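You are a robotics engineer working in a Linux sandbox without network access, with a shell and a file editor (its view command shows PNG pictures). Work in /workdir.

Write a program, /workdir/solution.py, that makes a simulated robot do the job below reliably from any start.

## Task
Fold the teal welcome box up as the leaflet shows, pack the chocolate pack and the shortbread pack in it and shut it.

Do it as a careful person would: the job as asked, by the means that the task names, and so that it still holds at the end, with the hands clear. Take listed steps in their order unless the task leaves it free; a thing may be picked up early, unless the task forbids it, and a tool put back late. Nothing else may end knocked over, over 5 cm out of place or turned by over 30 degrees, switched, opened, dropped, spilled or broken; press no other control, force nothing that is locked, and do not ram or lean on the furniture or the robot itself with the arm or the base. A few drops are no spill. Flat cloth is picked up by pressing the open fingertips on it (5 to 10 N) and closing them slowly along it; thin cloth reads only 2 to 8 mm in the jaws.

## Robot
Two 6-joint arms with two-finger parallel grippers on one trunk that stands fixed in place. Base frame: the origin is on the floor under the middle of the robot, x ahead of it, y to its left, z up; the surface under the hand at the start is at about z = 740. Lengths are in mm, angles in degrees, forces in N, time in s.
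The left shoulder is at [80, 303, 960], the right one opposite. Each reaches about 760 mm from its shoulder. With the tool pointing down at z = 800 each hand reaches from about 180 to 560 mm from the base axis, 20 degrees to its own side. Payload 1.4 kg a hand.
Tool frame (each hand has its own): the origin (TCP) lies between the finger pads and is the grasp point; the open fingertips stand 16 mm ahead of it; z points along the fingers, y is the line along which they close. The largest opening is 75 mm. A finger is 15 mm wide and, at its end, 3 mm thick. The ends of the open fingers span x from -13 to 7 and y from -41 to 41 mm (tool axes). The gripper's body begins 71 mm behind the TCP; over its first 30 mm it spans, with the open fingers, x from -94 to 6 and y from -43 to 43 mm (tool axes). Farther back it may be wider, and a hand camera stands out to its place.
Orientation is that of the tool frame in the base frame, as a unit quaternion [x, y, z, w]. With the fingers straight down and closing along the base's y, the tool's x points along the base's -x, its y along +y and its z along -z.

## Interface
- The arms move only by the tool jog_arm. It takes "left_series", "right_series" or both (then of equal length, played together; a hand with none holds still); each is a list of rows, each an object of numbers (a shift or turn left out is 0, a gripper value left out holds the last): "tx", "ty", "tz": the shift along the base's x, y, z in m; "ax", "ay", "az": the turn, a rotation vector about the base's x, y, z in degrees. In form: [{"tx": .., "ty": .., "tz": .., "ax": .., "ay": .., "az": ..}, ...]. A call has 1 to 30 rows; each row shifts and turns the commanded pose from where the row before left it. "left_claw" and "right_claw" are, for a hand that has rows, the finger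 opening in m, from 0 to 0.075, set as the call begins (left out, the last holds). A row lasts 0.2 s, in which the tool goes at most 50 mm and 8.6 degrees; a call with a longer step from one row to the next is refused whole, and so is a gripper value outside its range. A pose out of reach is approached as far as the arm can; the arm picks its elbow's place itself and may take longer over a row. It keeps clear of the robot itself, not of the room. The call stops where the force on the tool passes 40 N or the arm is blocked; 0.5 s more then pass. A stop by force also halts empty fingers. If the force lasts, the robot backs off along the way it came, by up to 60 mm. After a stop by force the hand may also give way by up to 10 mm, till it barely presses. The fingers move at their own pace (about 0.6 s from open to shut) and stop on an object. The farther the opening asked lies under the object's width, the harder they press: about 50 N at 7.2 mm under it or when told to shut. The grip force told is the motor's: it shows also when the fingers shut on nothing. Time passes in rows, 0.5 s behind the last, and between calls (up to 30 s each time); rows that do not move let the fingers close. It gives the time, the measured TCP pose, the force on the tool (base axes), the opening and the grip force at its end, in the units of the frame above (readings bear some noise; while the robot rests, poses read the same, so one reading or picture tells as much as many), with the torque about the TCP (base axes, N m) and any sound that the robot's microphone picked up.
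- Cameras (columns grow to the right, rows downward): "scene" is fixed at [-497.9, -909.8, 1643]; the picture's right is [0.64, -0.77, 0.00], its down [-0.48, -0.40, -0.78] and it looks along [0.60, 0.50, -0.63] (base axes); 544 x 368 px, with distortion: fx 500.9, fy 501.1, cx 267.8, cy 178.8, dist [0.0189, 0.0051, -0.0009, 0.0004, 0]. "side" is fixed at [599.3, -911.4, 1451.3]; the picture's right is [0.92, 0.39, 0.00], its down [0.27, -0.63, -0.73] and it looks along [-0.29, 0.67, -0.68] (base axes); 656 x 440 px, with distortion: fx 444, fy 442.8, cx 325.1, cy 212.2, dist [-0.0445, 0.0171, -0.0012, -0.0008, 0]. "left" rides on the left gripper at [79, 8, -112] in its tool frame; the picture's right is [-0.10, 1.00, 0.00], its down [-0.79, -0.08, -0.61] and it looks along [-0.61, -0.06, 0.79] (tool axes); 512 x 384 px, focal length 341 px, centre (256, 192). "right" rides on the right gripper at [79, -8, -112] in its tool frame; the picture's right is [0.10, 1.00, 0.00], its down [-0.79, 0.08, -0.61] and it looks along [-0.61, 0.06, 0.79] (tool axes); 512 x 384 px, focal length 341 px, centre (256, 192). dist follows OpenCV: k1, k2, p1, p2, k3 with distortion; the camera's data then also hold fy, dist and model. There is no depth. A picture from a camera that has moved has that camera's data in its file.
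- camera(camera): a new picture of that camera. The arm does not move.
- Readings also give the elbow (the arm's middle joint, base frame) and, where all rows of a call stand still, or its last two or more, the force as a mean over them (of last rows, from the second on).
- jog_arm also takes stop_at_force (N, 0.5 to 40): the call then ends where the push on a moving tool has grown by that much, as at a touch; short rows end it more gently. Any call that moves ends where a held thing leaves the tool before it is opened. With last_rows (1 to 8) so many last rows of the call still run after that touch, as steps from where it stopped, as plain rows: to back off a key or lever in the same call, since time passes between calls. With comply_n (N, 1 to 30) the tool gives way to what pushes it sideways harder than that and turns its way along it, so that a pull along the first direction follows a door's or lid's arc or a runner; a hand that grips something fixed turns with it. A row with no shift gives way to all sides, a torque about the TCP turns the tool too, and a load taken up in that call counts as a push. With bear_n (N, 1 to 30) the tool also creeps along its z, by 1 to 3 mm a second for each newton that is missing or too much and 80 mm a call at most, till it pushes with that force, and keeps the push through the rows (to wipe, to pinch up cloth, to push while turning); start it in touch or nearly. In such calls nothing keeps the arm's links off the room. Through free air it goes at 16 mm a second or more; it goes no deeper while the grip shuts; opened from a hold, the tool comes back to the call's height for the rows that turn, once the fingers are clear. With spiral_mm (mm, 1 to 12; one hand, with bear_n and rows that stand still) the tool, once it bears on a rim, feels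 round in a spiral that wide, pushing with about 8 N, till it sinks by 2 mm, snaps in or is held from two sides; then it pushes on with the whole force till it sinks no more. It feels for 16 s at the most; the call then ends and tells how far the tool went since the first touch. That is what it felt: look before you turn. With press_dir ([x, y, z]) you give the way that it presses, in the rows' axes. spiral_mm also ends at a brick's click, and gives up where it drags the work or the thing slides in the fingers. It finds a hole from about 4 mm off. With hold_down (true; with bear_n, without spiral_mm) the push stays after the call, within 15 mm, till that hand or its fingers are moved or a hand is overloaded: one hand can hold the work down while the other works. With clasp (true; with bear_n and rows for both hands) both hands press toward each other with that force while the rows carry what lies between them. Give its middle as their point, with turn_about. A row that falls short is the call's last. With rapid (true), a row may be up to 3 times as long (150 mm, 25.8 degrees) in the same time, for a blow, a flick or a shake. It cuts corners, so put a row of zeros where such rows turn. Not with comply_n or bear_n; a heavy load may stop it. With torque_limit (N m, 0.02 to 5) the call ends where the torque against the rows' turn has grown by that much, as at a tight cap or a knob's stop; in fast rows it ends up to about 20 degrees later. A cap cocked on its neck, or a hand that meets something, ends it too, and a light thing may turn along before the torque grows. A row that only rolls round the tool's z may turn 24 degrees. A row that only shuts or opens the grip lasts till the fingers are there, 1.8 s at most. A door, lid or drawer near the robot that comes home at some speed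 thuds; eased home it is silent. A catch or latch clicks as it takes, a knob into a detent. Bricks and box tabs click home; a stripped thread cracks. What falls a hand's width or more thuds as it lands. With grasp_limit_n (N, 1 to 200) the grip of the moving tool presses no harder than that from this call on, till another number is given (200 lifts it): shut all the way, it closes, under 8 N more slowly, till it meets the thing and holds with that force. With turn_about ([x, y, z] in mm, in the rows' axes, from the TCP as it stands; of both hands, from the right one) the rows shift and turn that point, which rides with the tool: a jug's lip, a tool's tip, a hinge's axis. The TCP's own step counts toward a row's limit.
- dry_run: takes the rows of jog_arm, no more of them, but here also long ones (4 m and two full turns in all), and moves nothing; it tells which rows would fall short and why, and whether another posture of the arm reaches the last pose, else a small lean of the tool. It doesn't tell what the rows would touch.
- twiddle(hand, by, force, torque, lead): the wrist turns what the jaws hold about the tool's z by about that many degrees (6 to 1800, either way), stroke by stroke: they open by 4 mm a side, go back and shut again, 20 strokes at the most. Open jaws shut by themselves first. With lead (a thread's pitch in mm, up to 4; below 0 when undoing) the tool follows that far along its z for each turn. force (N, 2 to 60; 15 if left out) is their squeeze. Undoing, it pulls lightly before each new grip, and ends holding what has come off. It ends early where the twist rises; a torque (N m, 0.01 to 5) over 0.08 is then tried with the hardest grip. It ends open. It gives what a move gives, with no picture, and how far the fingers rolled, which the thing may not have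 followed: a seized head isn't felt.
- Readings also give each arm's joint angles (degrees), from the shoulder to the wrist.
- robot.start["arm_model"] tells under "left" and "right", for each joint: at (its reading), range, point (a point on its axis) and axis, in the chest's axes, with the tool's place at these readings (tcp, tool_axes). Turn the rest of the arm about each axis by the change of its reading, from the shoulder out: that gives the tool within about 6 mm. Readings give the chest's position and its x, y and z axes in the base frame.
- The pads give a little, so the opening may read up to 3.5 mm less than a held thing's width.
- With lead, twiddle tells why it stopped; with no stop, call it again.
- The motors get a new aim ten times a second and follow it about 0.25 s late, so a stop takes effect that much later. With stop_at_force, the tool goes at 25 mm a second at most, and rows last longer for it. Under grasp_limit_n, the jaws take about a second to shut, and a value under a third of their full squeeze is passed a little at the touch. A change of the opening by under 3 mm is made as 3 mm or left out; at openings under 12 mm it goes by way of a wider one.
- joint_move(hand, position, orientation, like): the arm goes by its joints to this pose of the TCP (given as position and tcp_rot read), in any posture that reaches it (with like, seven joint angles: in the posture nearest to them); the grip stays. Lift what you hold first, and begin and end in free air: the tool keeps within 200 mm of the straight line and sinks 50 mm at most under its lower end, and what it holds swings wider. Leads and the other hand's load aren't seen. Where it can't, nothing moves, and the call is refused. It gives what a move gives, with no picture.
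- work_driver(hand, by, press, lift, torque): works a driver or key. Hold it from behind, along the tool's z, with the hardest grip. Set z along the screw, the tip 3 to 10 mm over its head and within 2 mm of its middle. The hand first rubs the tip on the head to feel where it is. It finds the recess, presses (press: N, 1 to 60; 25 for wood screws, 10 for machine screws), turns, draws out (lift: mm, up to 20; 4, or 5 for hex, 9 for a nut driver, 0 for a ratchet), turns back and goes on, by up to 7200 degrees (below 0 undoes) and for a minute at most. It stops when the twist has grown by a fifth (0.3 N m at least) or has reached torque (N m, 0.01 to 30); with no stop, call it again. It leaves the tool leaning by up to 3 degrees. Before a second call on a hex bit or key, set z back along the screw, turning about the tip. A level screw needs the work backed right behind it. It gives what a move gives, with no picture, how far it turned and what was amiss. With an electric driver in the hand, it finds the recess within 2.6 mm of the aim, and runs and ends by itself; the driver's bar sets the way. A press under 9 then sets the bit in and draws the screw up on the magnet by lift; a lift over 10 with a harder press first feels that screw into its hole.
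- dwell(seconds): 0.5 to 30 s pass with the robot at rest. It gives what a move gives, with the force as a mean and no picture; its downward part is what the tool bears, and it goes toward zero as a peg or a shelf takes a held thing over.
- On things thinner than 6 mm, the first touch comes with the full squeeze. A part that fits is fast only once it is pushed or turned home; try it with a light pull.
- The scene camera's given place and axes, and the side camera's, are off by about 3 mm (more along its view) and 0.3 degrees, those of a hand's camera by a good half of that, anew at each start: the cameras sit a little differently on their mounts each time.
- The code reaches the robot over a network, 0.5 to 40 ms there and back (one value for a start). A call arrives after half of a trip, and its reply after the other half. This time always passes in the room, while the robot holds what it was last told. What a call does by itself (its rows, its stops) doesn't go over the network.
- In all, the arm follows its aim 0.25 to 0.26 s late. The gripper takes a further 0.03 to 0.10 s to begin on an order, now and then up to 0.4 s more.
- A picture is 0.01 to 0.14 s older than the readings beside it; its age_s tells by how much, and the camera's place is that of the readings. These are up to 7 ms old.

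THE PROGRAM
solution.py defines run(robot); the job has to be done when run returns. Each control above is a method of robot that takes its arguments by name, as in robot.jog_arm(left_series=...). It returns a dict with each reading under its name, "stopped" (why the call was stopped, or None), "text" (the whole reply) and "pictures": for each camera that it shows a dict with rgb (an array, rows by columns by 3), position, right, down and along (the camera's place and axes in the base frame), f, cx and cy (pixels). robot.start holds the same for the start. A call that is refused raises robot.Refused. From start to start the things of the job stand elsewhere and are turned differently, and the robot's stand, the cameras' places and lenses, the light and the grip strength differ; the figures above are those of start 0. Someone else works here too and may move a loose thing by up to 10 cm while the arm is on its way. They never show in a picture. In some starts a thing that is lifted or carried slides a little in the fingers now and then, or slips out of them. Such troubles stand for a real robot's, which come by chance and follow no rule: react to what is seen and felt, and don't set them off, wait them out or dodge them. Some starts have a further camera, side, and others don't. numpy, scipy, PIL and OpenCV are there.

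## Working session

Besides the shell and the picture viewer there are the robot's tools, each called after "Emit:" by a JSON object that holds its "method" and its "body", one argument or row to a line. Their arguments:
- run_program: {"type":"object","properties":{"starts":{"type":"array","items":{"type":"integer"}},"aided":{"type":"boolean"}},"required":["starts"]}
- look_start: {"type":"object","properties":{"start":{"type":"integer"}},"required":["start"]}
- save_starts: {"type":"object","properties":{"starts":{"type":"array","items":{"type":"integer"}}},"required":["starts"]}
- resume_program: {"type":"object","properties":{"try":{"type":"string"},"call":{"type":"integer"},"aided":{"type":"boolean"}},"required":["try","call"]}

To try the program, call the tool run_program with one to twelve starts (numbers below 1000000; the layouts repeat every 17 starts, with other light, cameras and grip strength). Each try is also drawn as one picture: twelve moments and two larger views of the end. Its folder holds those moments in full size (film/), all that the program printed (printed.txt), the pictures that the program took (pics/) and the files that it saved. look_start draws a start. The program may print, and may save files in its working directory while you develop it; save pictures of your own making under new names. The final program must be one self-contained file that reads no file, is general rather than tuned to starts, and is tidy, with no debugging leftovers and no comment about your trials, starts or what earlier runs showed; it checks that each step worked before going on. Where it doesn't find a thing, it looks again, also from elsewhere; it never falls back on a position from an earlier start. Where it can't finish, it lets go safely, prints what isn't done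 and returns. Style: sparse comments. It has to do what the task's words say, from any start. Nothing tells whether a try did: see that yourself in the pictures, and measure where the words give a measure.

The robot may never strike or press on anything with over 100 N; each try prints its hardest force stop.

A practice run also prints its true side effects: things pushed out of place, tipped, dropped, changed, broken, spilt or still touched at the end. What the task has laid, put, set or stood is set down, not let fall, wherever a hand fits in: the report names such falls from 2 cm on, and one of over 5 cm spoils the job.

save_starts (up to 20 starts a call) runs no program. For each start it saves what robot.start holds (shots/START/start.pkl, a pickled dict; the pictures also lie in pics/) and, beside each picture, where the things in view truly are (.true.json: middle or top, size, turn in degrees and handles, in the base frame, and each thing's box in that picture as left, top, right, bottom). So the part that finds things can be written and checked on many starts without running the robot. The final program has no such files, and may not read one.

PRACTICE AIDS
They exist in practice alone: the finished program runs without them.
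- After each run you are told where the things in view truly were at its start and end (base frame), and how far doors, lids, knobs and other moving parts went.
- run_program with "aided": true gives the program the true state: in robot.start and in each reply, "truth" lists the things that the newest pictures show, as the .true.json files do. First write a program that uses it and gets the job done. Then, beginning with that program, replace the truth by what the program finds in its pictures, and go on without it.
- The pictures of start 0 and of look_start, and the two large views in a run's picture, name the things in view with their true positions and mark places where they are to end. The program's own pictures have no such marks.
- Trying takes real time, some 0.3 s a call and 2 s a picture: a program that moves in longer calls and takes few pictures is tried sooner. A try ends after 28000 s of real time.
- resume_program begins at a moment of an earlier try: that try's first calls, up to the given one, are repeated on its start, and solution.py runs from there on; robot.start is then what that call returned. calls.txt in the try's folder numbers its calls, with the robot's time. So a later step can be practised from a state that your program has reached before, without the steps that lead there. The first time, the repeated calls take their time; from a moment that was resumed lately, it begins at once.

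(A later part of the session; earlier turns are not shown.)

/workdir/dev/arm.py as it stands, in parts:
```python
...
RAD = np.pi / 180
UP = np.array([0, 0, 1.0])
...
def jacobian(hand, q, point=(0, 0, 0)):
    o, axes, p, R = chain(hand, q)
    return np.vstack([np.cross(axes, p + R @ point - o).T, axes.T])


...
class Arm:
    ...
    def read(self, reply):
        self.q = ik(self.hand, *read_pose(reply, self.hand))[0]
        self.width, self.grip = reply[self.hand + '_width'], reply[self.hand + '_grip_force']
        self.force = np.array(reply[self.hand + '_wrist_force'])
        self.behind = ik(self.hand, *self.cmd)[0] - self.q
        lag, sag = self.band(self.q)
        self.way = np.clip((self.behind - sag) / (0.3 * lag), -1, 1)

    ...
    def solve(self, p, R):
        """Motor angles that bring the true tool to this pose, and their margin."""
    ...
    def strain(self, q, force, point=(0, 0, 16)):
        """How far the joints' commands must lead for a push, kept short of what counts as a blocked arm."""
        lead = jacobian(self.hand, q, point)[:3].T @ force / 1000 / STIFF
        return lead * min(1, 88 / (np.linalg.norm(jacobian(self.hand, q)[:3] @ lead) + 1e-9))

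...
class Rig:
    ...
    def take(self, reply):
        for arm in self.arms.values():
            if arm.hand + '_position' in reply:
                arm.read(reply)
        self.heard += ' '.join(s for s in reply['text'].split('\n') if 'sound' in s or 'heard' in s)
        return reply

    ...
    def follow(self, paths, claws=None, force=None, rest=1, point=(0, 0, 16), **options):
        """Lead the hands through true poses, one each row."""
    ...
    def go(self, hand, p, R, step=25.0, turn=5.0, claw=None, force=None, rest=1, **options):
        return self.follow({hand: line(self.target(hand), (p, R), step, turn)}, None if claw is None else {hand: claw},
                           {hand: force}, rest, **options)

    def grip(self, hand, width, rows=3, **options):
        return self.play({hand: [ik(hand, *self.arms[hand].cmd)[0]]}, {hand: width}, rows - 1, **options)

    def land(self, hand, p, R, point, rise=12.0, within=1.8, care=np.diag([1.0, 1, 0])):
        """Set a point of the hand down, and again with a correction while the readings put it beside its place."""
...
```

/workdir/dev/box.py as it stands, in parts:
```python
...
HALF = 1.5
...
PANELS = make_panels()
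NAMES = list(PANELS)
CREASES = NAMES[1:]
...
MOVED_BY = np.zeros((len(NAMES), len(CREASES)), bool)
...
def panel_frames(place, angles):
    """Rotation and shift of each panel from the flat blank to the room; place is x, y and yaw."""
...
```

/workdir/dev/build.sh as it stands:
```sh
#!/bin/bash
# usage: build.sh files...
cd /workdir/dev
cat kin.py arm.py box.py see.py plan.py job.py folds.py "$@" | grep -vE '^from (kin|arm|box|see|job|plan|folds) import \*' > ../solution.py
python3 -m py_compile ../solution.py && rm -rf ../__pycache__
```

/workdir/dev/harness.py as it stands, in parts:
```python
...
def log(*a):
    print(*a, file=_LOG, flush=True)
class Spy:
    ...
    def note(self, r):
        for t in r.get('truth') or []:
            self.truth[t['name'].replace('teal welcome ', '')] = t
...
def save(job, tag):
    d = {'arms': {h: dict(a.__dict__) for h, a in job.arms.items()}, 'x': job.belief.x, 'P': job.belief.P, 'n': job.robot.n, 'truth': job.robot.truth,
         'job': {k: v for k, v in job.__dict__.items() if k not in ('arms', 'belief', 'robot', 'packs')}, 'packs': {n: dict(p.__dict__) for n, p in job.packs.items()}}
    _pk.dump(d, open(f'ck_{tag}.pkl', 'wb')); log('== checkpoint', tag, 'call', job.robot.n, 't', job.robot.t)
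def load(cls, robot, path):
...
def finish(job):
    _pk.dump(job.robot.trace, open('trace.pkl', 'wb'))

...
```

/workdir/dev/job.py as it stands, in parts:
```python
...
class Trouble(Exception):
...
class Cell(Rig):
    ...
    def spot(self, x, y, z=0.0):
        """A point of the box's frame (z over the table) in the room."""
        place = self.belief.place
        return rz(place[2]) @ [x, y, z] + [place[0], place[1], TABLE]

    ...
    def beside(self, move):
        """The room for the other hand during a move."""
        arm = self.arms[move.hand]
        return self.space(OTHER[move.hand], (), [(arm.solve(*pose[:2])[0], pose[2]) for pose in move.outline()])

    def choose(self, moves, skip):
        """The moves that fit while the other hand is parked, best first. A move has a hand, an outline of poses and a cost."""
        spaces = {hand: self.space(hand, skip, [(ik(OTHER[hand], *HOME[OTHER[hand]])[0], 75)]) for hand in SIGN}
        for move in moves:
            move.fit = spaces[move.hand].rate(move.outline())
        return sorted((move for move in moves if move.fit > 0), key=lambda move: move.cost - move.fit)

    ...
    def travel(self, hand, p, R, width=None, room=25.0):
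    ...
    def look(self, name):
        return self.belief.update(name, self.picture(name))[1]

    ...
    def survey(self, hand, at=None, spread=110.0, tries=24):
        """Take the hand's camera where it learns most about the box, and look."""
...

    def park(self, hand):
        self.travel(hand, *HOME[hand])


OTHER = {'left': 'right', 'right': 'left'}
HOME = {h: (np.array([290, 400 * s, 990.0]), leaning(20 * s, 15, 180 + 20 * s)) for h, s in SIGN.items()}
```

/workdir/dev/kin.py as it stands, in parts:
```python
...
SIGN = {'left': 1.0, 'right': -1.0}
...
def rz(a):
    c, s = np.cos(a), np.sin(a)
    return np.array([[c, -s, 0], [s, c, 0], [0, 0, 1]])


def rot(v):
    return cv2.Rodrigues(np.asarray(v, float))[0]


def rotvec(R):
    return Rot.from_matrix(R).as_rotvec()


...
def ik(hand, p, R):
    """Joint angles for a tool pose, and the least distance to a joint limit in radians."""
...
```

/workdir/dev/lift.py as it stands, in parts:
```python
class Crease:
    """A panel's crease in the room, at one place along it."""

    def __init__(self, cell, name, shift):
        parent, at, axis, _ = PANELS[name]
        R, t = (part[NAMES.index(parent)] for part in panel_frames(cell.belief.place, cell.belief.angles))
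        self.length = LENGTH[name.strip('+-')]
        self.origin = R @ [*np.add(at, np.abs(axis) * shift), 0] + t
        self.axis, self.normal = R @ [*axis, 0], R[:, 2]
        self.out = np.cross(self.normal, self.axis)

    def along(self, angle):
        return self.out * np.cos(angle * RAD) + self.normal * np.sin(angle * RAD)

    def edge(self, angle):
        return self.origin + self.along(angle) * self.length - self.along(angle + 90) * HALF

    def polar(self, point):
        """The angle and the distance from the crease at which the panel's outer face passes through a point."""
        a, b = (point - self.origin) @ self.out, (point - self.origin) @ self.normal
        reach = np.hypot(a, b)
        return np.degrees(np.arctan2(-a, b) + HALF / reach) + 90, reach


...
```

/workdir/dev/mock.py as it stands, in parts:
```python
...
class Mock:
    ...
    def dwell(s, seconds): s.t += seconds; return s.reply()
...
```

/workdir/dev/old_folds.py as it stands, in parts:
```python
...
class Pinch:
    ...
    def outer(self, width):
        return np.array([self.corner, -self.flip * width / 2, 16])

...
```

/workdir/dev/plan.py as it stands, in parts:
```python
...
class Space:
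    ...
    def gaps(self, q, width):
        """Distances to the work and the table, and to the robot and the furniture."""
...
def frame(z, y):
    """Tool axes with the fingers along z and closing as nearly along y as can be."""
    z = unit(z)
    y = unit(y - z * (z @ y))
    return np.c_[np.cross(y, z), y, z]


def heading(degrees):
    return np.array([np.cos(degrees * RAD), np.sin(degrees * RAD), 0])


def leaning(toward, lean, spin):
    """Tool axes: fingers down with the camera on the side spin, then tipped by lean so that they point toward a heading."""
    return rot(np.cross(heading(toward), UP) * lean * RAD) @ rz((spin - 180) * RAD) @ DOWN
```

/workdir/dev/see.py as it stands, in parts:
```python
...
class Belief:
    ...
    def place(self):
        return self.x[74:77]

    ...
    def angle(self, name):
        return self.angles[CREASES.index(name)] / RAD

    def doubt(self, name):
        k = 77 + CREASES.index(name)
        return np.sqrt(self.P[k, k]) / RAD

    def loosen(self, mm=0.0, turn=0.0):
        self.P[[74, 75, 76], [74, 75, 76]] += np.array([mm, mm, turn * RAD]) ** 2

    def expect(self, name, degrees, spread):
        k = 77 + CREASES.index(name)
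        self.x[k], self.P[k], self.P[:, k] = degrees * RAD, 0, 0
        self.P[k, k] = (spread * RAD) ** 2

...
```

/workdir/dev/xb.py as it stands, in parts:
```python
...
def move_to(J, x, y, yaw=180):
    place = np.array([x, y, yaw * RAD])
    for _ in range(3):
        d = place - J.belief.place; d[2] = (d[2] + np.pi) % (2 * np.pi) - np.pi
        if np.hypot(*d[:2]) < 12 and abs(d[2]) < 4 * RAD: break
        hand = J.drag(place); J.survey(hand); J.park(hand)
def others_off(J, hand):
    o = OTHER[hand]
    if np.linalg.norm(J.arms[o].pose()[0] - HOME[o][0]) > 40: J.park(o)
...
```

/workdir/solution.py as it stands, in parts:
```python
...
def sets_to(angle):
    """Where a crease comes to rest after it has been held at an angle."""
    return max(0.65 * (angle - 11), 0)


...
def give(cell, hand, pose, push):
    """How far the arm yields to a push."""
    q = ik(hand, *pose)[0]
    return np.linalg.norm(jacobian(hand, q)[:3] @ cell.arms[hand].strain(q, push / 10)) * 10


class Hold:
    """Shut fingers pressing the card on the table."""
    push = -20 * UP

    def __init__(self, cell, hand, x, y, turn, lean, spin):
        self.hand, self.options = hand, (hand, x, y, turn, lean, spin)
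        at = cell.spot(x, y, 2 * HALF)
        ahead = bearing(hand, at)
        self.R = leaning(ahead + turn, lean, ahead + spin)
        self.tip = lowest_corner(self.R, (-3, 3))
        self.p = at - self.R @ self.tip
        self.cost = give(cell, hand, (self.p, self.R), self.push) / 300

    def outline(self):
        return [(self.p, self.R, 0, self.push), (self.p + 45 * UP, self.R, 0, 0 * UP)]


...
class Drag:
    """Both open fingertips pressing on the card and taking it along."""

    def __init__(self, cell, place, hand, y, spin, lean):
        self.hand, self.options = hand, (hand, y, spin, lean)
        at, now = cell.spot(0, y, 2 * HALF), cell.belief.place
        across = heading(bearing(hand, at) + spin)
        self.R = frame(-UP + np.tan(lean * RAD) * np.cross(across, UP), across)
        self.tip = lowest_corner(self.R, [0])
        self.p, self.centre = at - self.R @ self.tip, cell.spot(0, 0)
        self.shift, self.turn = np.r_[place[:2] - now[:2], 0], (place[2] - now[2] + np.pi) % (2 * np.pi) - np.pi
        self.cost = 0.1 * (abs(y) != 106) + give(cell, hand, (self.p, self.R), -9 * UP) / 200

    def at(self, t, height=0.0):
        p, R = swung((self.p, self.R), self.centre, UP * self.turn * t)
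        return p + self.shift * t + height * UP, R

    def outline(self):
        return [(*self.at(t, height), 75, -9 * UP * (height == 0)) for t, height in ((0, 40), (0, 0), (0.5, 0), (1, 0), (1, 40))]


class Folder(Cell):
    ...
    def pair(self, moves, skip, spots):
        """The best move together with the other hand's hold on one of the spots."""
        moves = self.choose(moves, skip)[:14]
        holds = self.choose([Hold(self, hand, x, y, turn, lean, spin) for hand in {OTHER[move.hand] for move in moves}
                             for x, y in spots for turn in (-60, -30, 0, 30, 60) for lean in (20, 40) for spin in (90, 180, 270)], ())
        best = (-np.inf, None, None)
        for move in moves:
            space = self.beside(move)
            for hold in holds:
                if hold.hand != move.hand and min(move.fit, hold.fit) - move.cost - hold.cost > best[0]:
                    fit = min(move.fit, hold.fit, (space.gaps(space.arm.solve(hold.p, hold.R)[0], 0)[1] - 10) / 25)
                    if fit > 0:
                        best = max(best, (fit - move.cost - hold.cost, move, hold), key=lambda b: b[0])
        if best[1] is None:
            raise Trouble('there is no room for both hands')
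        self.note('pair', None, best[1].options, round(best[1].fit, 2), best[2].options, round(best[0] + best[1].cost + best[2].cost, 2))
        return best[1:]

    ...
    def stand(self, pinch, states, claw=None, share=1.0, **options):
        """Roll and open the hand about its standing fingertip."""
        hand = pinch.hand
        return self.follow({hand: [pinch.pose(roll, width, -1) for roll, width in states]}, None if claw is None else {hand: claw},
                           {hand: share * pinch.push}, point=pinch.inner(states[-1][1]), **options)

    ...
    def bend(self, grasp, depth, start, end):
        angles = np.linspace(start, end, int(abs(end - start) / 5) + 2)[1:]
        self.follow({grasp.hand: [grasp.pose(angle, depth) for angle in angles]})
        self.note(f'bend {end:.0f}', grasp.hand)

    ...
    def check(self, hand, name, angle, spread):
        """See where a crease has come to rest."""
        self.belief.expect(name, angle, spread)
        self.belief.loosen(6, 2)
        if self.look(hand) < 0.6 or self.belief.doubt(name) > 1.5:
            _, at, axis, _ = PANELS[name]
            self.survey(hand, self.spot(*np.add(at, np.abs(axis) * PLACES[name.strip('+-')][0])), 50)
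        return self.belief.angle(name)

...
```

Emit:
{"method": "resume_program", "body": {
  "try": "024_start10",
  "call": 36,
  "aided": true
}}

```text
start 10: the program ran to its end; ended at 219 s after 96 calls; force stops 0; side effects: none; picture: runs/035_start10/film.png
truly, at the start (base frame, mm): teal welcome box middle [354.0, -43.0, 741.0], turned 177.0 degrees; chocolate pack middle [479.0, 314.0, 749.0], turned 81.0 degrees; teal welcome box inside top [354.0, -45.0, 743.0], turned 177.0 degrees; shortbread pack middle [265.0, 203.0, 750.0], turned 0.0 degrees; teal welcome box right side middle [238.0, -37.0, 741.0], turned to 0.0 degrees (shut 90.0, open 0.0); teal welcome box inner wall middle [363.0, 118.0, 741.0], turned to 0.0 degrees (shut 90.0, open 0.0); teal welcome box right front ear middle [244.0, 70.0, 741.0], turned to -0.0 degrees (shut 90.0, open 0.0); teal welcome box wall top middle [362.0, 91.0, 741.0], turned to -0.0 degrees (shut 90.0, open 0.0); teal welcome box right back ear middle [232.0, -142.0, 741.0], turned to 0.0 degrees (shut 90.0, open 0.0); teal welcome box front wall middle [360.0, 63.0, 741.0], turned to -0.0 degrees (shut 90.0, open 0.0); teal welcome box back wall middle [348.0, -150.0, 741.0], turned to -0.0 degrees (shut 90.0, open 0.0); teal welcome box left side middle [470.0, -50.0, 741.0], turned to 0.0 degrees (shut 90.0, open 0.0); teal welcome box right lid wing middle [237.0, -248.0, 741.0], turned to 0.0 degrees (shut 90.0, open 0.0); teal welcome box left front ear middle [476.0, 57.0, 741.0], turned to -0.0 degrees (shut 90.0, open 0.0); teal welcome box left back ear middle [464.0, -155.0, 741.0], turned to 0.0 degrees (shut 90.0, open 0.0); teal welcome box lid middle [342.0,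 -250.0, 741.0], turned to 0.0 degrees (shut 90.0, open 0.0)
truly, at the end (base frame, mm): teal welcome box middle [360.0, -28.0, 742.0], turned 179.0 degrees; chocolate pack middle [479.0, 314.0, 749.0], turned 81.0 degrees; teal welcome box inside top [360.0, -30.0, 743.0], turned 179.0 degrees; shortbread pack middle [265.0, 203.0, 750.0], turned 0.0 degrees; teal welcome box lid flap middle [357.0, -330.0, 749.0], turned to 20.7 degrees (shut 90.0, open 0.0); teal welcome box right lid wing middle [252.0, -237.0, 742.0], turned to 0.2 degrees (shut 90.0, open 0.0); teal welcome box lid middle [358.0, -235.0, 741.0], turned to 0.0 degrees (shut 90.0, open 0.0); teal welcome box left lid wing middle [463.0, -239.0, 748.0], turned to 21.7 degrees (shut 90.0, open 0.0); teal welcome box inner wall middle [362.0, 133.0, 746.0], turned to 11.4 degrees (shut 90.0, open 0.0); teal welcome box right back ear middle [243.0, -132.0, 742.0], turned to 0.2 degrees (shut 90.0, open 0.0); teal welcome box back wall middle [359.0, -134.0, 741.0], turned to 0.0 degrees (shut 90.0, open 0.0); teal welcome box wall top middle [362.0, 106.0, 742.0], turned to 0.2 degrees (shut 90.0, open 0.0); teal welcome box right front ear middle [245.0, 81.0, 742.0], turned to 0.0 degrees (shut 90.0, open 0.0); teal welcome box front wall middle [361.0, 78.0, 742.0], turned to -0.1 degrees (shut 90.0, open 0.0); teal welcome box left back ear middle [475.0, -135.0, 745.0], turned to 0.4 degrees (shut 90.0, open 0.0); teal welcome box left front ear middle [477.0, 78.0, 745.0], turned to -0.0 degrees (shut 90.0, open 0.0)
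truly, parts that move: teal welcome box right side turns from 90 (shut) to 0 (open) degrees: 0 at the start, 0 to 0.2 on the way, 0.1 at the end; teal welcome box inner wall turns from 90 (shut) to 0 (open) degrees: 0 at the start, 0 to 28.9 on the way, 11.4 at the end; teal welcome box right front ear turns from 90 (shut) to 0 (open) degrees: -0 at the start, -0 to -0 on the way, 0 at the end; teal welcome box wall top turns from 90 (shut) to 0 (open) degrees: -0 at the start, -0 to 12.4 on the way, 0.2 at the end; teal welcome box right back ear turns from 90 (shut) to 0 (open) degrees: 0 at the start, 0 to 0.2 on the way, 0.2 at the end; teal welcome box front wall turns from 90 (shut) to 0 (open) degrees: -0 at the start, -0.2 to 0.2 on the way, -0.1 at the end; teal welcome box back wall turns from 90 (shut) to 0 (open) degrees: -0 at the start, -0.1 to 0.2 on the way, 0 at the end; teal welcome box left side turns from 90 (shut) to 0 (open) degrees: 0 at the start, 0 to 24.7 on the way, 7.2 at the end
```

```bash
/workdir/dev/L 120 130 's/ y-*1[0-9]* / /' | grep -v '^look' | tail -n +5
```

```text
46 side-  ('right', 1, -12, 35, 36) 1 T 363,-27 
51 stand in -9.2 -2.6 out 52.7 -0.9 w 59.0 g 0.0 F 20 T 363,-27 
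52  level 0.0 in -8.6 -2.7 out 53.4 -2.7 w 59.0 g 0.2 F 19 T 363,-27 
53  level -1.5 in -8.7 -2.8 out 53.3 -4.1 w 59.0 g 0.5 F 19 T 363,-27 
54  level -2.0 in -8.7 -2.8 out 53.4 -4.8 w 59.2 g 0.3 F 20 T 363,-27 
55  nip in -9.7 -4.1 out 49.3 -6.5 w 56.1 g 0.1 F 22 T 364,-27 
56  nip in -10.1 -4.4 out 47.5 -6.6 w 54.6 g 8.0 F 24 T 364,-27 
57  nip in -6.9 -4.5 out 46.9 -6.3 w 50.8 g 8.2 F 23 T 363,-27 
58  roll 6 in -8.4 -4.3 out 45.0 0.1 w 50.6 g 6.5 F 21 T 363,-27 side-=8
59  roll 13 in -8.6 -4.4 out 43.6 7.1 w 50.4 g 5.3 F 23 T 363,-27 side-=17
60  roll 21 in -8.5 -4.2 out 41.2 13.9 w 49.9 g 3.0 F 20 T 363,-27 side-=25
61  roll 28 in -7.5 -3.7 out 38.3 20.6 w 48.8 g 0.1 F 18 T 363,-27 side-=7
64 wing-  ('right', 1, 12, 222, 36) 1 T 361,-27 
69 stand in -10.1 -2.6 out 43.5 -1.3 w 50.6 g 0.1 F 19 T 361,-27 
70  level 0.0 in -9.7 -2.3 out 44.1 -2.6 w 50.8 g 0.0 F 19 T 361,-27 
71  level -1.2 in -9.6 -2.4 out 44.2 -3.7 w 50.8 g 0.0 F 19 T 361,-27 
72  level -1.7 in -9.5 -2.3 out 44.2 -4.4 w 50.8 g 0.4 F 19 T 361,-27 
73  nip in -10.0 -3.0 out 40.7 -5.1 w 47.7 g 0.1 F 21 T 362,-27 
74  nip in -9.2 -2.7 out 39.8 -4.4 w 46.0 g 6.2 F 21 T 362,-27 
75  nip in -9.6 -3.5 out 38.1 -5.1 w 44.7 g 15.5 F 21 T 362,-27 
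76  roll 6 in -10.9 -3.4 out 36.1 0.8 w 44.2 g 14.9 F 21 T 362,-27 wing-=9
77  roll 13 in -12.0 -3.5 out 33.9 6.6 w 44.0 g 12.4 F 21 T 362,-27 wing-=18
78  roll 21 in -11.6 -3.9 out 31.9 12.2 w 43.3 g 9.5 F 20 T 362,-27 wing-=27
79  roll 28 in -12.8 -4.3 out 28.0 16.7 w 42.9 g 5.9 F 20 T 362,-27 wing-=35
80  roll 36 in -13.2 -4.8 out 23.9 21.0 w 42.2 g 2.0 F 18 T 362,-27 wing-=44
81  held in -13.1 -4.8 out 23.9 21.1 w 42.2 g 1.7 F 17 T 362,-27 
86 flap  ('right', 1, -12, 0, 36) 1 T 362,-27 
91 stand in -6.7 -1.3 out 47.2 1.3 w 51.0 g 0.0 F 19 T 362,-27 
92  level 0.0 in -6.0 -1.3 out 47.9 0.3 w 51.0 g 0.0 F 18 T 362,-27 
93  level -2.0 in -5.9 -1.3 out 48.1 -1.9 w 51.0 g 0.1 F 17 T 362,-27 
94  level -3.0 in -5.8 -1.4 out 48.2 -2.9 w 51.0 g 0.0 F 19 T 362,-27 
95  level -3.5 in -5.6 -1.4 out 48.4 -3.2 w 51.0 g 0.0 F 18 T 362,-27 
96  nip in -7.5 -1.5 out 43.6 -3.6 w 48.2 g 0.2 F 19 T 361,-28 
97  nip in -5.7 -2.1 out 43.1 -4.3 w 45.8 g 4.5 F 19 T 361,-28 
98  nip in -5.0 -2.5 out 42.1 -4.4 w 44.2 g 14.0 F 22 T 362,-28 
99  roll 4 in -5.0 -2.4 out 41.9 0.7 w 44.0 g 13.3 F 22 T 362,-28 flap=7
100  roll 12 in -5.2 -1.3 out 40.5 8.0 w 43.6 g 10.2 F 18 T 362,-28 flap=16
101  roll 20 in -5.2 -1.3 out 38.1 14.1 w 42.9 g 7.2 F 18 T 362,-28 flap=26
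102  roll 28 in -6.3 -1.1 out 34.4 19.5 w 42.5 g 4.5 F 18 T 362,-28 flap=34
103  roll 36 in -6.5 -1.7 out 30.4 24.2 w 42.0 g 1.0 F 19 T 362,-28 flap=43
104  held in -6.3 -1.5 out 30.3 24.3 w 41.8 g 0.3 F 19 T 362,-28 
108 inner  ('left', -1, 12, 0, 36) 1 T 361,-29 
113 stand in -8.5 -4.1 out 50.6 -2.0 w 56.1 g 0.1 F 17 T 361,-29 
114  level 0.0 in -6.1 -5.4 out 53.0 -4.9 w 56.1 g 0.1 F 20 T 361,-29 
115  level -1.8 in -5.6 -5.1 out 53.4 -6.5 w 56.1 g 0.1 F 19 T 361,-29 
116  level -2.3 in -5.5 -5.0 out 53.6 -6.8 w 56.1 g 0.4 F 18 T 361,-29 
117  nip in -7.0 -3.7 out 49.2 -5.9 w 53.2 g 0.4 F 16 T 361,-29 
118  nip in -6.2 -3.7 out 47.2 -6.0 w 50.4 g 0.3 F 16 T 361,-28 
119  nip in -5.3 -3.8 out 46.8 -5.6 w 49.1 g 9.8 F 15 T 361,-28 
120  roll 5 in -5.1 -3.9 out 46.5 0.6 w 48.8 g 9.3 F 15 T 361,-28 top=2 inner=6
121  roll 13 in -5.6 -3.9 out 44.7 7.2 w 48.6 g 8.5 F 16 T 361,-28 top=6 inner=10
122  roll 21 in -5.3 -3.7 out 43.0 13.7 w 48.4 g 7.8 F 16 T 361,-28 top=10 inner=13
123  roll 28 in -5.5 -3.7 out 40.0 20.1 w 48.4 g 4.7 F 16 T 361,-28 top=12 inner=20
124  roll 36 in -5.5 -3.6 out 36.1 25.9 w 48.0 g 3.9 F 18 T 361,-28 inner=28
125  held in -5.3 -3.5 out 36.0 25.8 w 47.7 g 2.9 F 17 T 361,-28 
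== checkpoint all call 132 t 218.8
```

```bash
cd /workdir/dev; cat > folds.py <<'EOF'
from job import *

# ---------------------------------------------------------------- moves

LENGTH = {'side': 49.2, 'inner': 48.1, 'top': 54.8, 'flap': 40.8, 'wing': 40.8, 'front ear': 60.7, 'back ear': 56.7}
PLACES = {'side': (0, -35, 35), 'inner': (0, -15, 15), 'top': (0, -15, 15), 'flap': (0, -40, 40), 'wing': (222, 205, 240)}


def kind(name):
    return name.strip('+-')


def carried_by(name):
    return [n for n, moved in zip(NAMES, MOVED_BY[:, CREASES.index(name)]) if moved]


def sets_to(angle):
    """Where a crease comes to rest after it has been held at an angle."""
    return max(0.65 * (angle - 11), 0)


def swung(pose, origin, turn):
    R = rot(turn)
    return origin + R @ (pose[0] - origin), R @ pose[1]


def lowest_corner(R, ys):
    corners = np.array([(x, y, 16.0) for x in (-5, 6) for y in ys])
    return corners[(corners @ R[2]).argmin()]


def bearing(hand, p):
    return np.degrees(np.arctan2(p[1] - 300 * SIGN[hand], p[0] - 60))


def give(cell, hand, pose, push):
    """How far the arm yields to a push."""
    q = ik(hand, *pose)[0]
    return np.linalg.norm(jacobian(hand, q)[:3] @ cell.arms[hand].strain(q, push / 10)) * 10


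class Hold:
    """Shut fingers pressing the card on the table."""

    def __init__(self, cell, force, hand, x, y, turn, lean, spin):
        self.hand, self.push, self.options = hand, -force * UP, (hand, x, y, turn, lean, spin)
        at = cell.spot(x, y, 2 * HALF)
        ahead = bearing(hand, at)
        self.R = leaning(ahead + turn, lean, ahead + spin)
        self.tip = lowest_corner(self.R, (-3, 3))
        self.p = at - self.R @ self.tip
        self.cost = give(cell, hand, (self.p, self.R), self.push) / 300

    def outline(self):
        return [(self.p, self.R, 0, self.push), (self.p + 60 * UP, self.R, 0, 0 * UP)]


class Drag:
    """Both open fingertips pressing on the card and taking it along."""

    def __init__(self, cell, place, hand, y, spin, lean):
        self.hand, self.options = hand, (hand, y, spin, lean)
        at, now = cell.spot(0, y, 2 * HALF), cell.belief.place
        across = heading(bearing(hand, at) + spin)
        self.R = frame(-UP + np.tan(lean * RAD) * np.cross(across, UP), across)
        self.tip = lowest_corner(self.R, [0])
        self.p, self.centre = at - self.R @ self.tip, cell.spot(0, 0)
        self.shift, self.turn = np.r_[place[:2] - now[:2], 0], (place[2] - now[2] + np.pi) % (2 * np.pi) - np.pi
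        self.cost = 0.1 * (abs(y) != 106) + give(cell, hand, (self.p, self.R), -9 * UP) / 200

    def at(self, t, height=0.0):
        p, R = swung((self.p, self.R), self.centre, UP * self.turn * t)
        return p + self.shift * t + height * UP, R

    def outline(self):
        return [(*self.at(t, height), 75, -9 * UP * (height == 0)) for t, height in ((0, 40), (0, 0), (0.5, 0), (1, 0), (1, 40))]


class Crease:
    """A panel's crease in the room, at one place along it."""

    def __init__(self, cell, name, shift):
        parent, at, axis, _ = PANELS[name]
        R, t = (part[NAMES.index(parent)] for part in panel_frames(cell.belief.place, cell.belief.angles))
        self.length = LENGTH[kind(name)]
        self.origin = R @ [*np.add(at, np.abs(axis) * shift), 0] + t
        self.axis, self.normal = R @ [*axis, 0], R[:, 2]
        self.out = np.cross(self.normal, self.axis)

    def along(self, angle):
        return self.out * np.cos(angle * RAD) + self.normal * np.sin(angle * RAD)


class Pinch(Crease):
    """One fingertip stands on the lying card behind a crease, while the other takes the panel's edge up and over."""
    push = -18 * UP

    def __init__(self, cell, name, rest, back, top, hand, flip, lean, shift):
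        super().__init__(cell, name, shift)
        self.hand, self.flip, self.rest, self.back, self.top = hand, flip, rest, back, top
        self.options = (hand, flip, lean, shift, top, round(back))
        self.wide = min(self.length * np.cos(rest * RAD) + back + (2 if rest < 8 else 9), 75)
        self.R = frame(-UP + np.tan(lean * RAD) * self.axis, -flip * self.out)
        self.corner = lowest_corner(self.R, [0])[0]
        self.foot = self.origin - back * self.out + HALF * UP
        self.cost = (abs(shift - PLACES[kind(name)][0]) / 1000 + abs(lean) / 200 - top / 60 +
                     give(cell, hand, self.pose(top, 50), self.push) / 350)

    def tip(self, width, outer=False):
        return np.array([self.corner, self.flip * (-width / 2 if outer else width / 2 + 3), 16])

    def tips(self, arm):
        p, R = arm.pose()
        return np.array([self.tip(arm.width, outer) for outer in (False, True)]) @ R.T + p

    def pose(self, roll, width, height=0.0):
        R = rot(self.axis * roll * RAD) @ self.R
        return self.foot + height * UP - R @ self.tip(width), R

    def edge(self, angle):
        """From the standing fingertip to the panel's edge: out, and up."""
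        c, s = np.cos(angle * RAD), np.sin(angle * RAD)
        return self.back + self.length * c + HALF * s, self.length * s - HALF * (1 + c)

    def grip_at(self, angle, deep):
        """The roll and the opening that hold the panel at an angle, with its edge so deep on the pad."""
        u, v = self.edge(angle)
        roll = min(np.arctan2(v, u) - np.arcsin(deep / np.hypot(u, v)), self.top * RAD)
        if angle * RAD - roll < np.pi / 2:
            return roll / RAD, u * np.cos(roll) + v * np.sin(roll) - 3
        return roll / RAD, (self.back * np.sin(angle * RAD) + HALF * (1 + np.cos(angle * RAD))) / np.sin(angle * RAD - roll) - 3

    def outline(self):
        rise = self.length * np.sin(self.rest * RAD) + 25
        return [(*self.pose(roll, width, height), width, self.push * (height == 0))
                for roll, width, height in ((0, self.wide, rise), (-3, self.wide, 0), (self.top, self.wide, 0),
                                            (self.top, self.wide if self.back < 12 else 12, 0))]


# ---------------------------------------------------------------- folding


class Folder(Cell):
    def wait(self, seconds):
        self.take(self.robot.dwell(seconds=seconds))

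    def drag(self, place):
        moves = [Drag(self, place, hand, y, spin, lean) for hand in SIGN for y in (-106, 0, 106, 200)
                 for spin in range(0, 360, 30) for lean in (-25, -10, 10, 25)]
        drag = self.best(moves, (), 'move the box')
        hand = drag.hand
        self.travel(hand, *drag.at(0, 25), 75)
        self.go(hand, *drag.at(0, -1), 8)
        self.follow({hand: [(*drag.at(0), -9 * UP)] * 2}, point=drag.tip)
        start = self.arms[hand].pose()
        way = drag.at(1)[0] - drag.p
        n = int(max(np.linalg.norm(way) / 10, abs(drag.turn) / RAD / 2)) + 2
        pull = 4 * way / (np.linalg.norm(way) + 5) - 9 * UP
        self.follow({hand: [(*drag.at(k / n), pull) for k in range(n + 1)]}, point=drag.tip)
        extra, twist = np.zeros(3), 0.0
        for _ in range(4):
            p, R = self.arms[hand].pose()
            short, askew = (way - p + start[0]) * [1, 1, 0], drag.turn - rotvec(R @ start[1].T)[2]
            if np.linalg.norm(short) < 4 and abs(askew) < 1.5 * RAD:
                break
            extra, twist = extra + short, twist + askew
            goal = drag.at(1)
            self.follow({hand: [(goal[0] + extra, rz(twist) @ goal[1], pull)] * 2}, point=drag.tip)
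        p, R = self.arms[hand].pose()
        self.follow({hand: [(p, R, -5 * UP)] + [(p + height * UP, R) for height in (2, 12, 25, 40)]})
        self.belief.place[:] += [*drag.shift[:2], drag.turn]
        self.belief.loosen(6, 4)
        return hand

    def best(self, moves, skip, purpose):
        """The best of the moves for one hand, with the other hand put out of its way."""
        moves = self.choose(moves, skip)
        if not moves:
            raise Trouble(f'no hand can {purpose}')
        self.note(purpose, None, moves[0].options, round(moves[0].fit, 2))
        self.park(OTHER[moves[0].hand])
        return moves[0]

    def pair(self, moves, skip, spots, force):
        """The best move together with the other hand's hold on one of the spots."""
        moves = self.choose(moves, skip)[:14]
        holds = self.choose([Hold(self, force, hand, x, y, turn, lean, spin) for hand in {OTHER[move.hand] for move in moves}
                             for x, y in spots for turn in (-60, -30, 0, 30, 60) for lean in (20, 40) for spin in (90, 180, 270)], ())
        best = (-np.inf, None, None)
        for move in moves:
            space = self.beside(move)
            for hold in holds:
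                if hold.hand != move.hand and min(move.fit, hold.fit) - move.cost - hold.cost > best[0]:
                    fit = min(move.fit, hold.fit, (space.gaps(space.arm.solve(hold.p, hold.R)[0], 0)[1] - 20) / 25)
                    if fit > 0:
                        best = max(best, (fit - move.cost - hold.cost, move, hold), key=lambda b: b[0])
        if best[1] is None:
            raise Trouble('there is no room for both hands')
        self.note('pair', None, best[1].options, round(best[1].fit, 2), best[2].options, round(best[0] + best[1].cost + best[2].cost, 2))
        return best[1:]

    def hold(self, hold):
        hand = hold.hand
        self.travel(hand, hold.p + 30 * UP, hold.R, 0)
        self.go(hand, hold.p - UP, hold.R, 8)
        self.follow({hand: [(hold.p - UP, hold.R, share * hold.push) for share in (0.25, 0.5, 0.75, 1)]}, point=hold.tip)

    def unhold(self, hold):
        self.follow({hold.hand: [(hold.p, hold.R, share * hold.push) for share in (0.6, 0.3, 0)] +
                     [(hold.p + height * UP, hold.R) for height in (10, 25, 45, 60)]}, point=hold.tip)

    def pinch_for(self, name, rest, back):
        return self.best([Pinch(self, name, rest, back, top, hand, flip, lean, shift) for hand in SIGN for flip in (1, -1)
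                          for top in (24, 30, 36) for lean in (-35, -25, -12, 12, 25, 35) for shift in PLACES[kind(name)]],
                         carried_by(name), f'bend the {name}')

    def stand(self, pinch, rolls, width, claw=None, share=1.0, rest=0):
        """Roll and open the hand about its standing fingertip."""
        self.follow({pinch.hand: [pinch.pose(roll, width, -1) for roll in rolls]}, claw and {pinch.hand: claw},
                    {pinch.hand: share * pinch.push}, rest, pinch.tip(width))

    def anchor(self, pinch):
        hand, width = pinch.hand, pinch.wide
        self.travel(hand, *pinch.outline()[0][:3])
        self.land(hand, *pinch.pose(2, width), pinch.tip(width), care=np.outer(pinch.out, pinch.out))
        self.stand(pinch, [2], width, share=0.5)
        self.stand(pinch, [2], width)
        self.note('stand', pinch)

    def nip(self, pinch, drop):
        """Bring the outer fingertip so much lower than the standing one, and close till it meets the edge."""
        arm, roll, claw = self.arms[pinch.hand], 2.0, pinch.wide
        for _ in range(9):
            missing = drop + np.diff(pinch.tips(arm)[:, 2])[0]
            if missing < 0.25:
                break
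            roll -= np.clip(0.8 * missing, 0.5, 2)
            self.stand(pinch, [roll], claw)
        for _ in range(6):
            claw -= 3.1
            self.stand(pinch, [roll] * 2, claw, claw)
            if arm.grip > 5:
                break
        self.note('nip', pinch)
        pinch.foot = pinch.foot + pinch.out * ((pinch.tips(arm)[0] - pinch.foot) @ pinch.out)
        return roll, claw

    def leave(self, pinch, roll, width):
        hand, now = pinch.hand, self.arms[pinch.hand].width
        for w in np.linspace(now, width, int((width - now) / 14) + 2)[1:]:
            self.stand(pinch, [roll], w, w, 0.6)
        self.stand(pinch, [roll], width, share=0.25)
        self.follow({hand: [pinch.pose(roll * (1 - k / 8), width, 12 * k) for k in range(1, 7)]})

    def pry(self, name):
        """Pinch a lying panel between its edge and its crease, and roll it up till it keeps a bend."""
        pinch = self.pinch_for(name, max(self.belief.angle(name), 0), 5 if name == 'inner' else 7)
        arm = self.arms[pinch.hand]
        self.anchor(pinch)
        roll, claw = self.nip(pinch, 1.6)
        stages = np.array_split(np.linspace(roll + 2, pinch.top, 15)[1:], 5)
        for k, rolls in enumerate([[roll + 2]] + stages):
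            if arm.grip < 1:
                break
            if k and arm.grip < (10 if k == 1 else 5) and rolls[-1] < 33:
                claw -= 3.1
                self.grip(pinch.hand, claw, 1)
                self.note('  step', pinch)
            self.stand(pinch, rolls, arm.width)
            roll = rolls[-1]
            self.note(f' roll {roll:.0f}', pinch)
        else:
            self.wait(6)
        self.leave(pinch, roll, claw + 12)
        return pinch.hand

    def fold(self, name, rest, angle, back):
        """Take a panel that stands a little open over to an angle, and hold it there till the crease has set."""
        length = LENGTH[kind(name)]
        pinch = self.pinch_for(name, rest, min(back, 72 - length * np.cos(rest * RAD)))
        arm = self.arms[pinch.hand]
        self.anchor(pinch)
        if rest < 50:
            roll, claw = self.nip(pinch, 0.5)
            pinch.back += np.clip(arm.width + 3 - pinch.edge(rest)[0], -6, 6)
            deep = min(pinch.edge(rest)[1], 14)
        else:
            deep, claw = 14, pinch.wide
        for a in np.arange(rest, angle + 1):
            roll, width = pinch.grip_at(a, deep)
            if claw - width > (3.1 if a < 80 else 6) and angle - a > 4 or a > angle - 1:
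                claw = min(width, claw - 3.1)
                self.stand(pinch, [roll] * 2, claw, claw)
                self.note(f' over {a:.0f} {roll:.0f}', pinch)
                if a > 100:
                    self.wait(1.5)
        self.wait(7)
        self.note(' held', pinch)
        self.leave(pinch, roll, 70)
        return pinch.hand

    def check(self, hand, name, angle, spread):
        """See where a crease has come to rest."""
        self.belief.expect(name, angle, spread)
        self.belief.loosen(6, 2)
        if self.look(hand) < 0.6 or self.belief.doubt(name) > 1.5:
            _, at, axis, _ = PANELS[name]
            self.survey(hand, self.spot(*np.add(at, np.abs(axis) * PLACES[kind(name)][0])), 50)
        return self.belief.angle(name)
EOF
python3 - <<'EOF'
s = open('/workdir/dev/job.py').read()
s = s.replace("""    def park(self, hand):
        self.travel(hand, *HOME[hand])""", """    def park(self, hand):
        if np.linalg.norm(self.arms[hand].pose()[0] - HOME[hand][0]) > 40:
            self.travel(hand, *HOME[hand])""")
open('/workdir/dev/job.py','w').write(s)
s = open('/workdir/dev/xb.py').read()
s = s[:s.index('def others_off')]
open('/workdir/dev/xb.py','w').write(s)
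EOF
cat > x11.py <<'EOF'
def run(robot):
    J = load(Folder, robot, '/workdir/runs/035_start10/ck_all.pkl'); robot = J.robot
    try:
        for name, goal, back in (('wing-', 155, 36), ('side-', 137, 26)):
            for k in range(4):
                if J.belief.angle(name) < 12:
                    J.check(J.pry(name), name, 18, 8)
                    continue
                J.check(J.fold(name, J.belief.angle(name), goal, back), name, sets_to(goal), 8)
                break
        move_to(J, 410, -25)
        for name, goal, back in (('side+', 137, 26), ('wing+', 155, 36)):
            for k in range(4):
                if J.belief.angle(name) < 12:
                    J.check(J.pry(name), name, 18, 8)
                    continue
                J.check(J.fold(name, J.belief.angle(name), goal, back), name, sets_to(goal), 8)
                break
        J.park('left'); J.park('right'); save(J, 'all')
    except Trouble as e: log(e)
    finally: finish(J)
EOF
./build.sh harness.py xb.py x11.py && python3 mock.py && grep -E '\(|room|way|no hand' /tmp/mock/log.txt
```

```text
mock calls 205 sim 224 real 15
132 bend the wing-  ('right', 1, 12, 222, 36, 34) 1 T 360,-28 y179 side-=7 inner=11 flap=21 wing-=22
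169 bend the side-  ('right', 1, -12, 35, 36, 7) 1 T 360,-28 y179 
189 bend the side-  ('right', 1, -12, 0, 36, 25) 1 T 360,-28 y179 
222 move the box  ('right', -106, 30, 25) 1 T 360,-28 y179 
229 bend the side+  ('right', -1, 25, 0, 36, 7) 1 T 360,-28 y179 
249 bend the side+  ('right', -1, 25, 0, 36, 25) 1 T 360,-28 y179 
282 bend the wing+  ('right', 1, 12, 205, 36, 7) 1 T 360,-28 y179 
304 bend the wing+  ('right', -1, 12, 222, 30, 33) 1 T 360,-28 y179 
```

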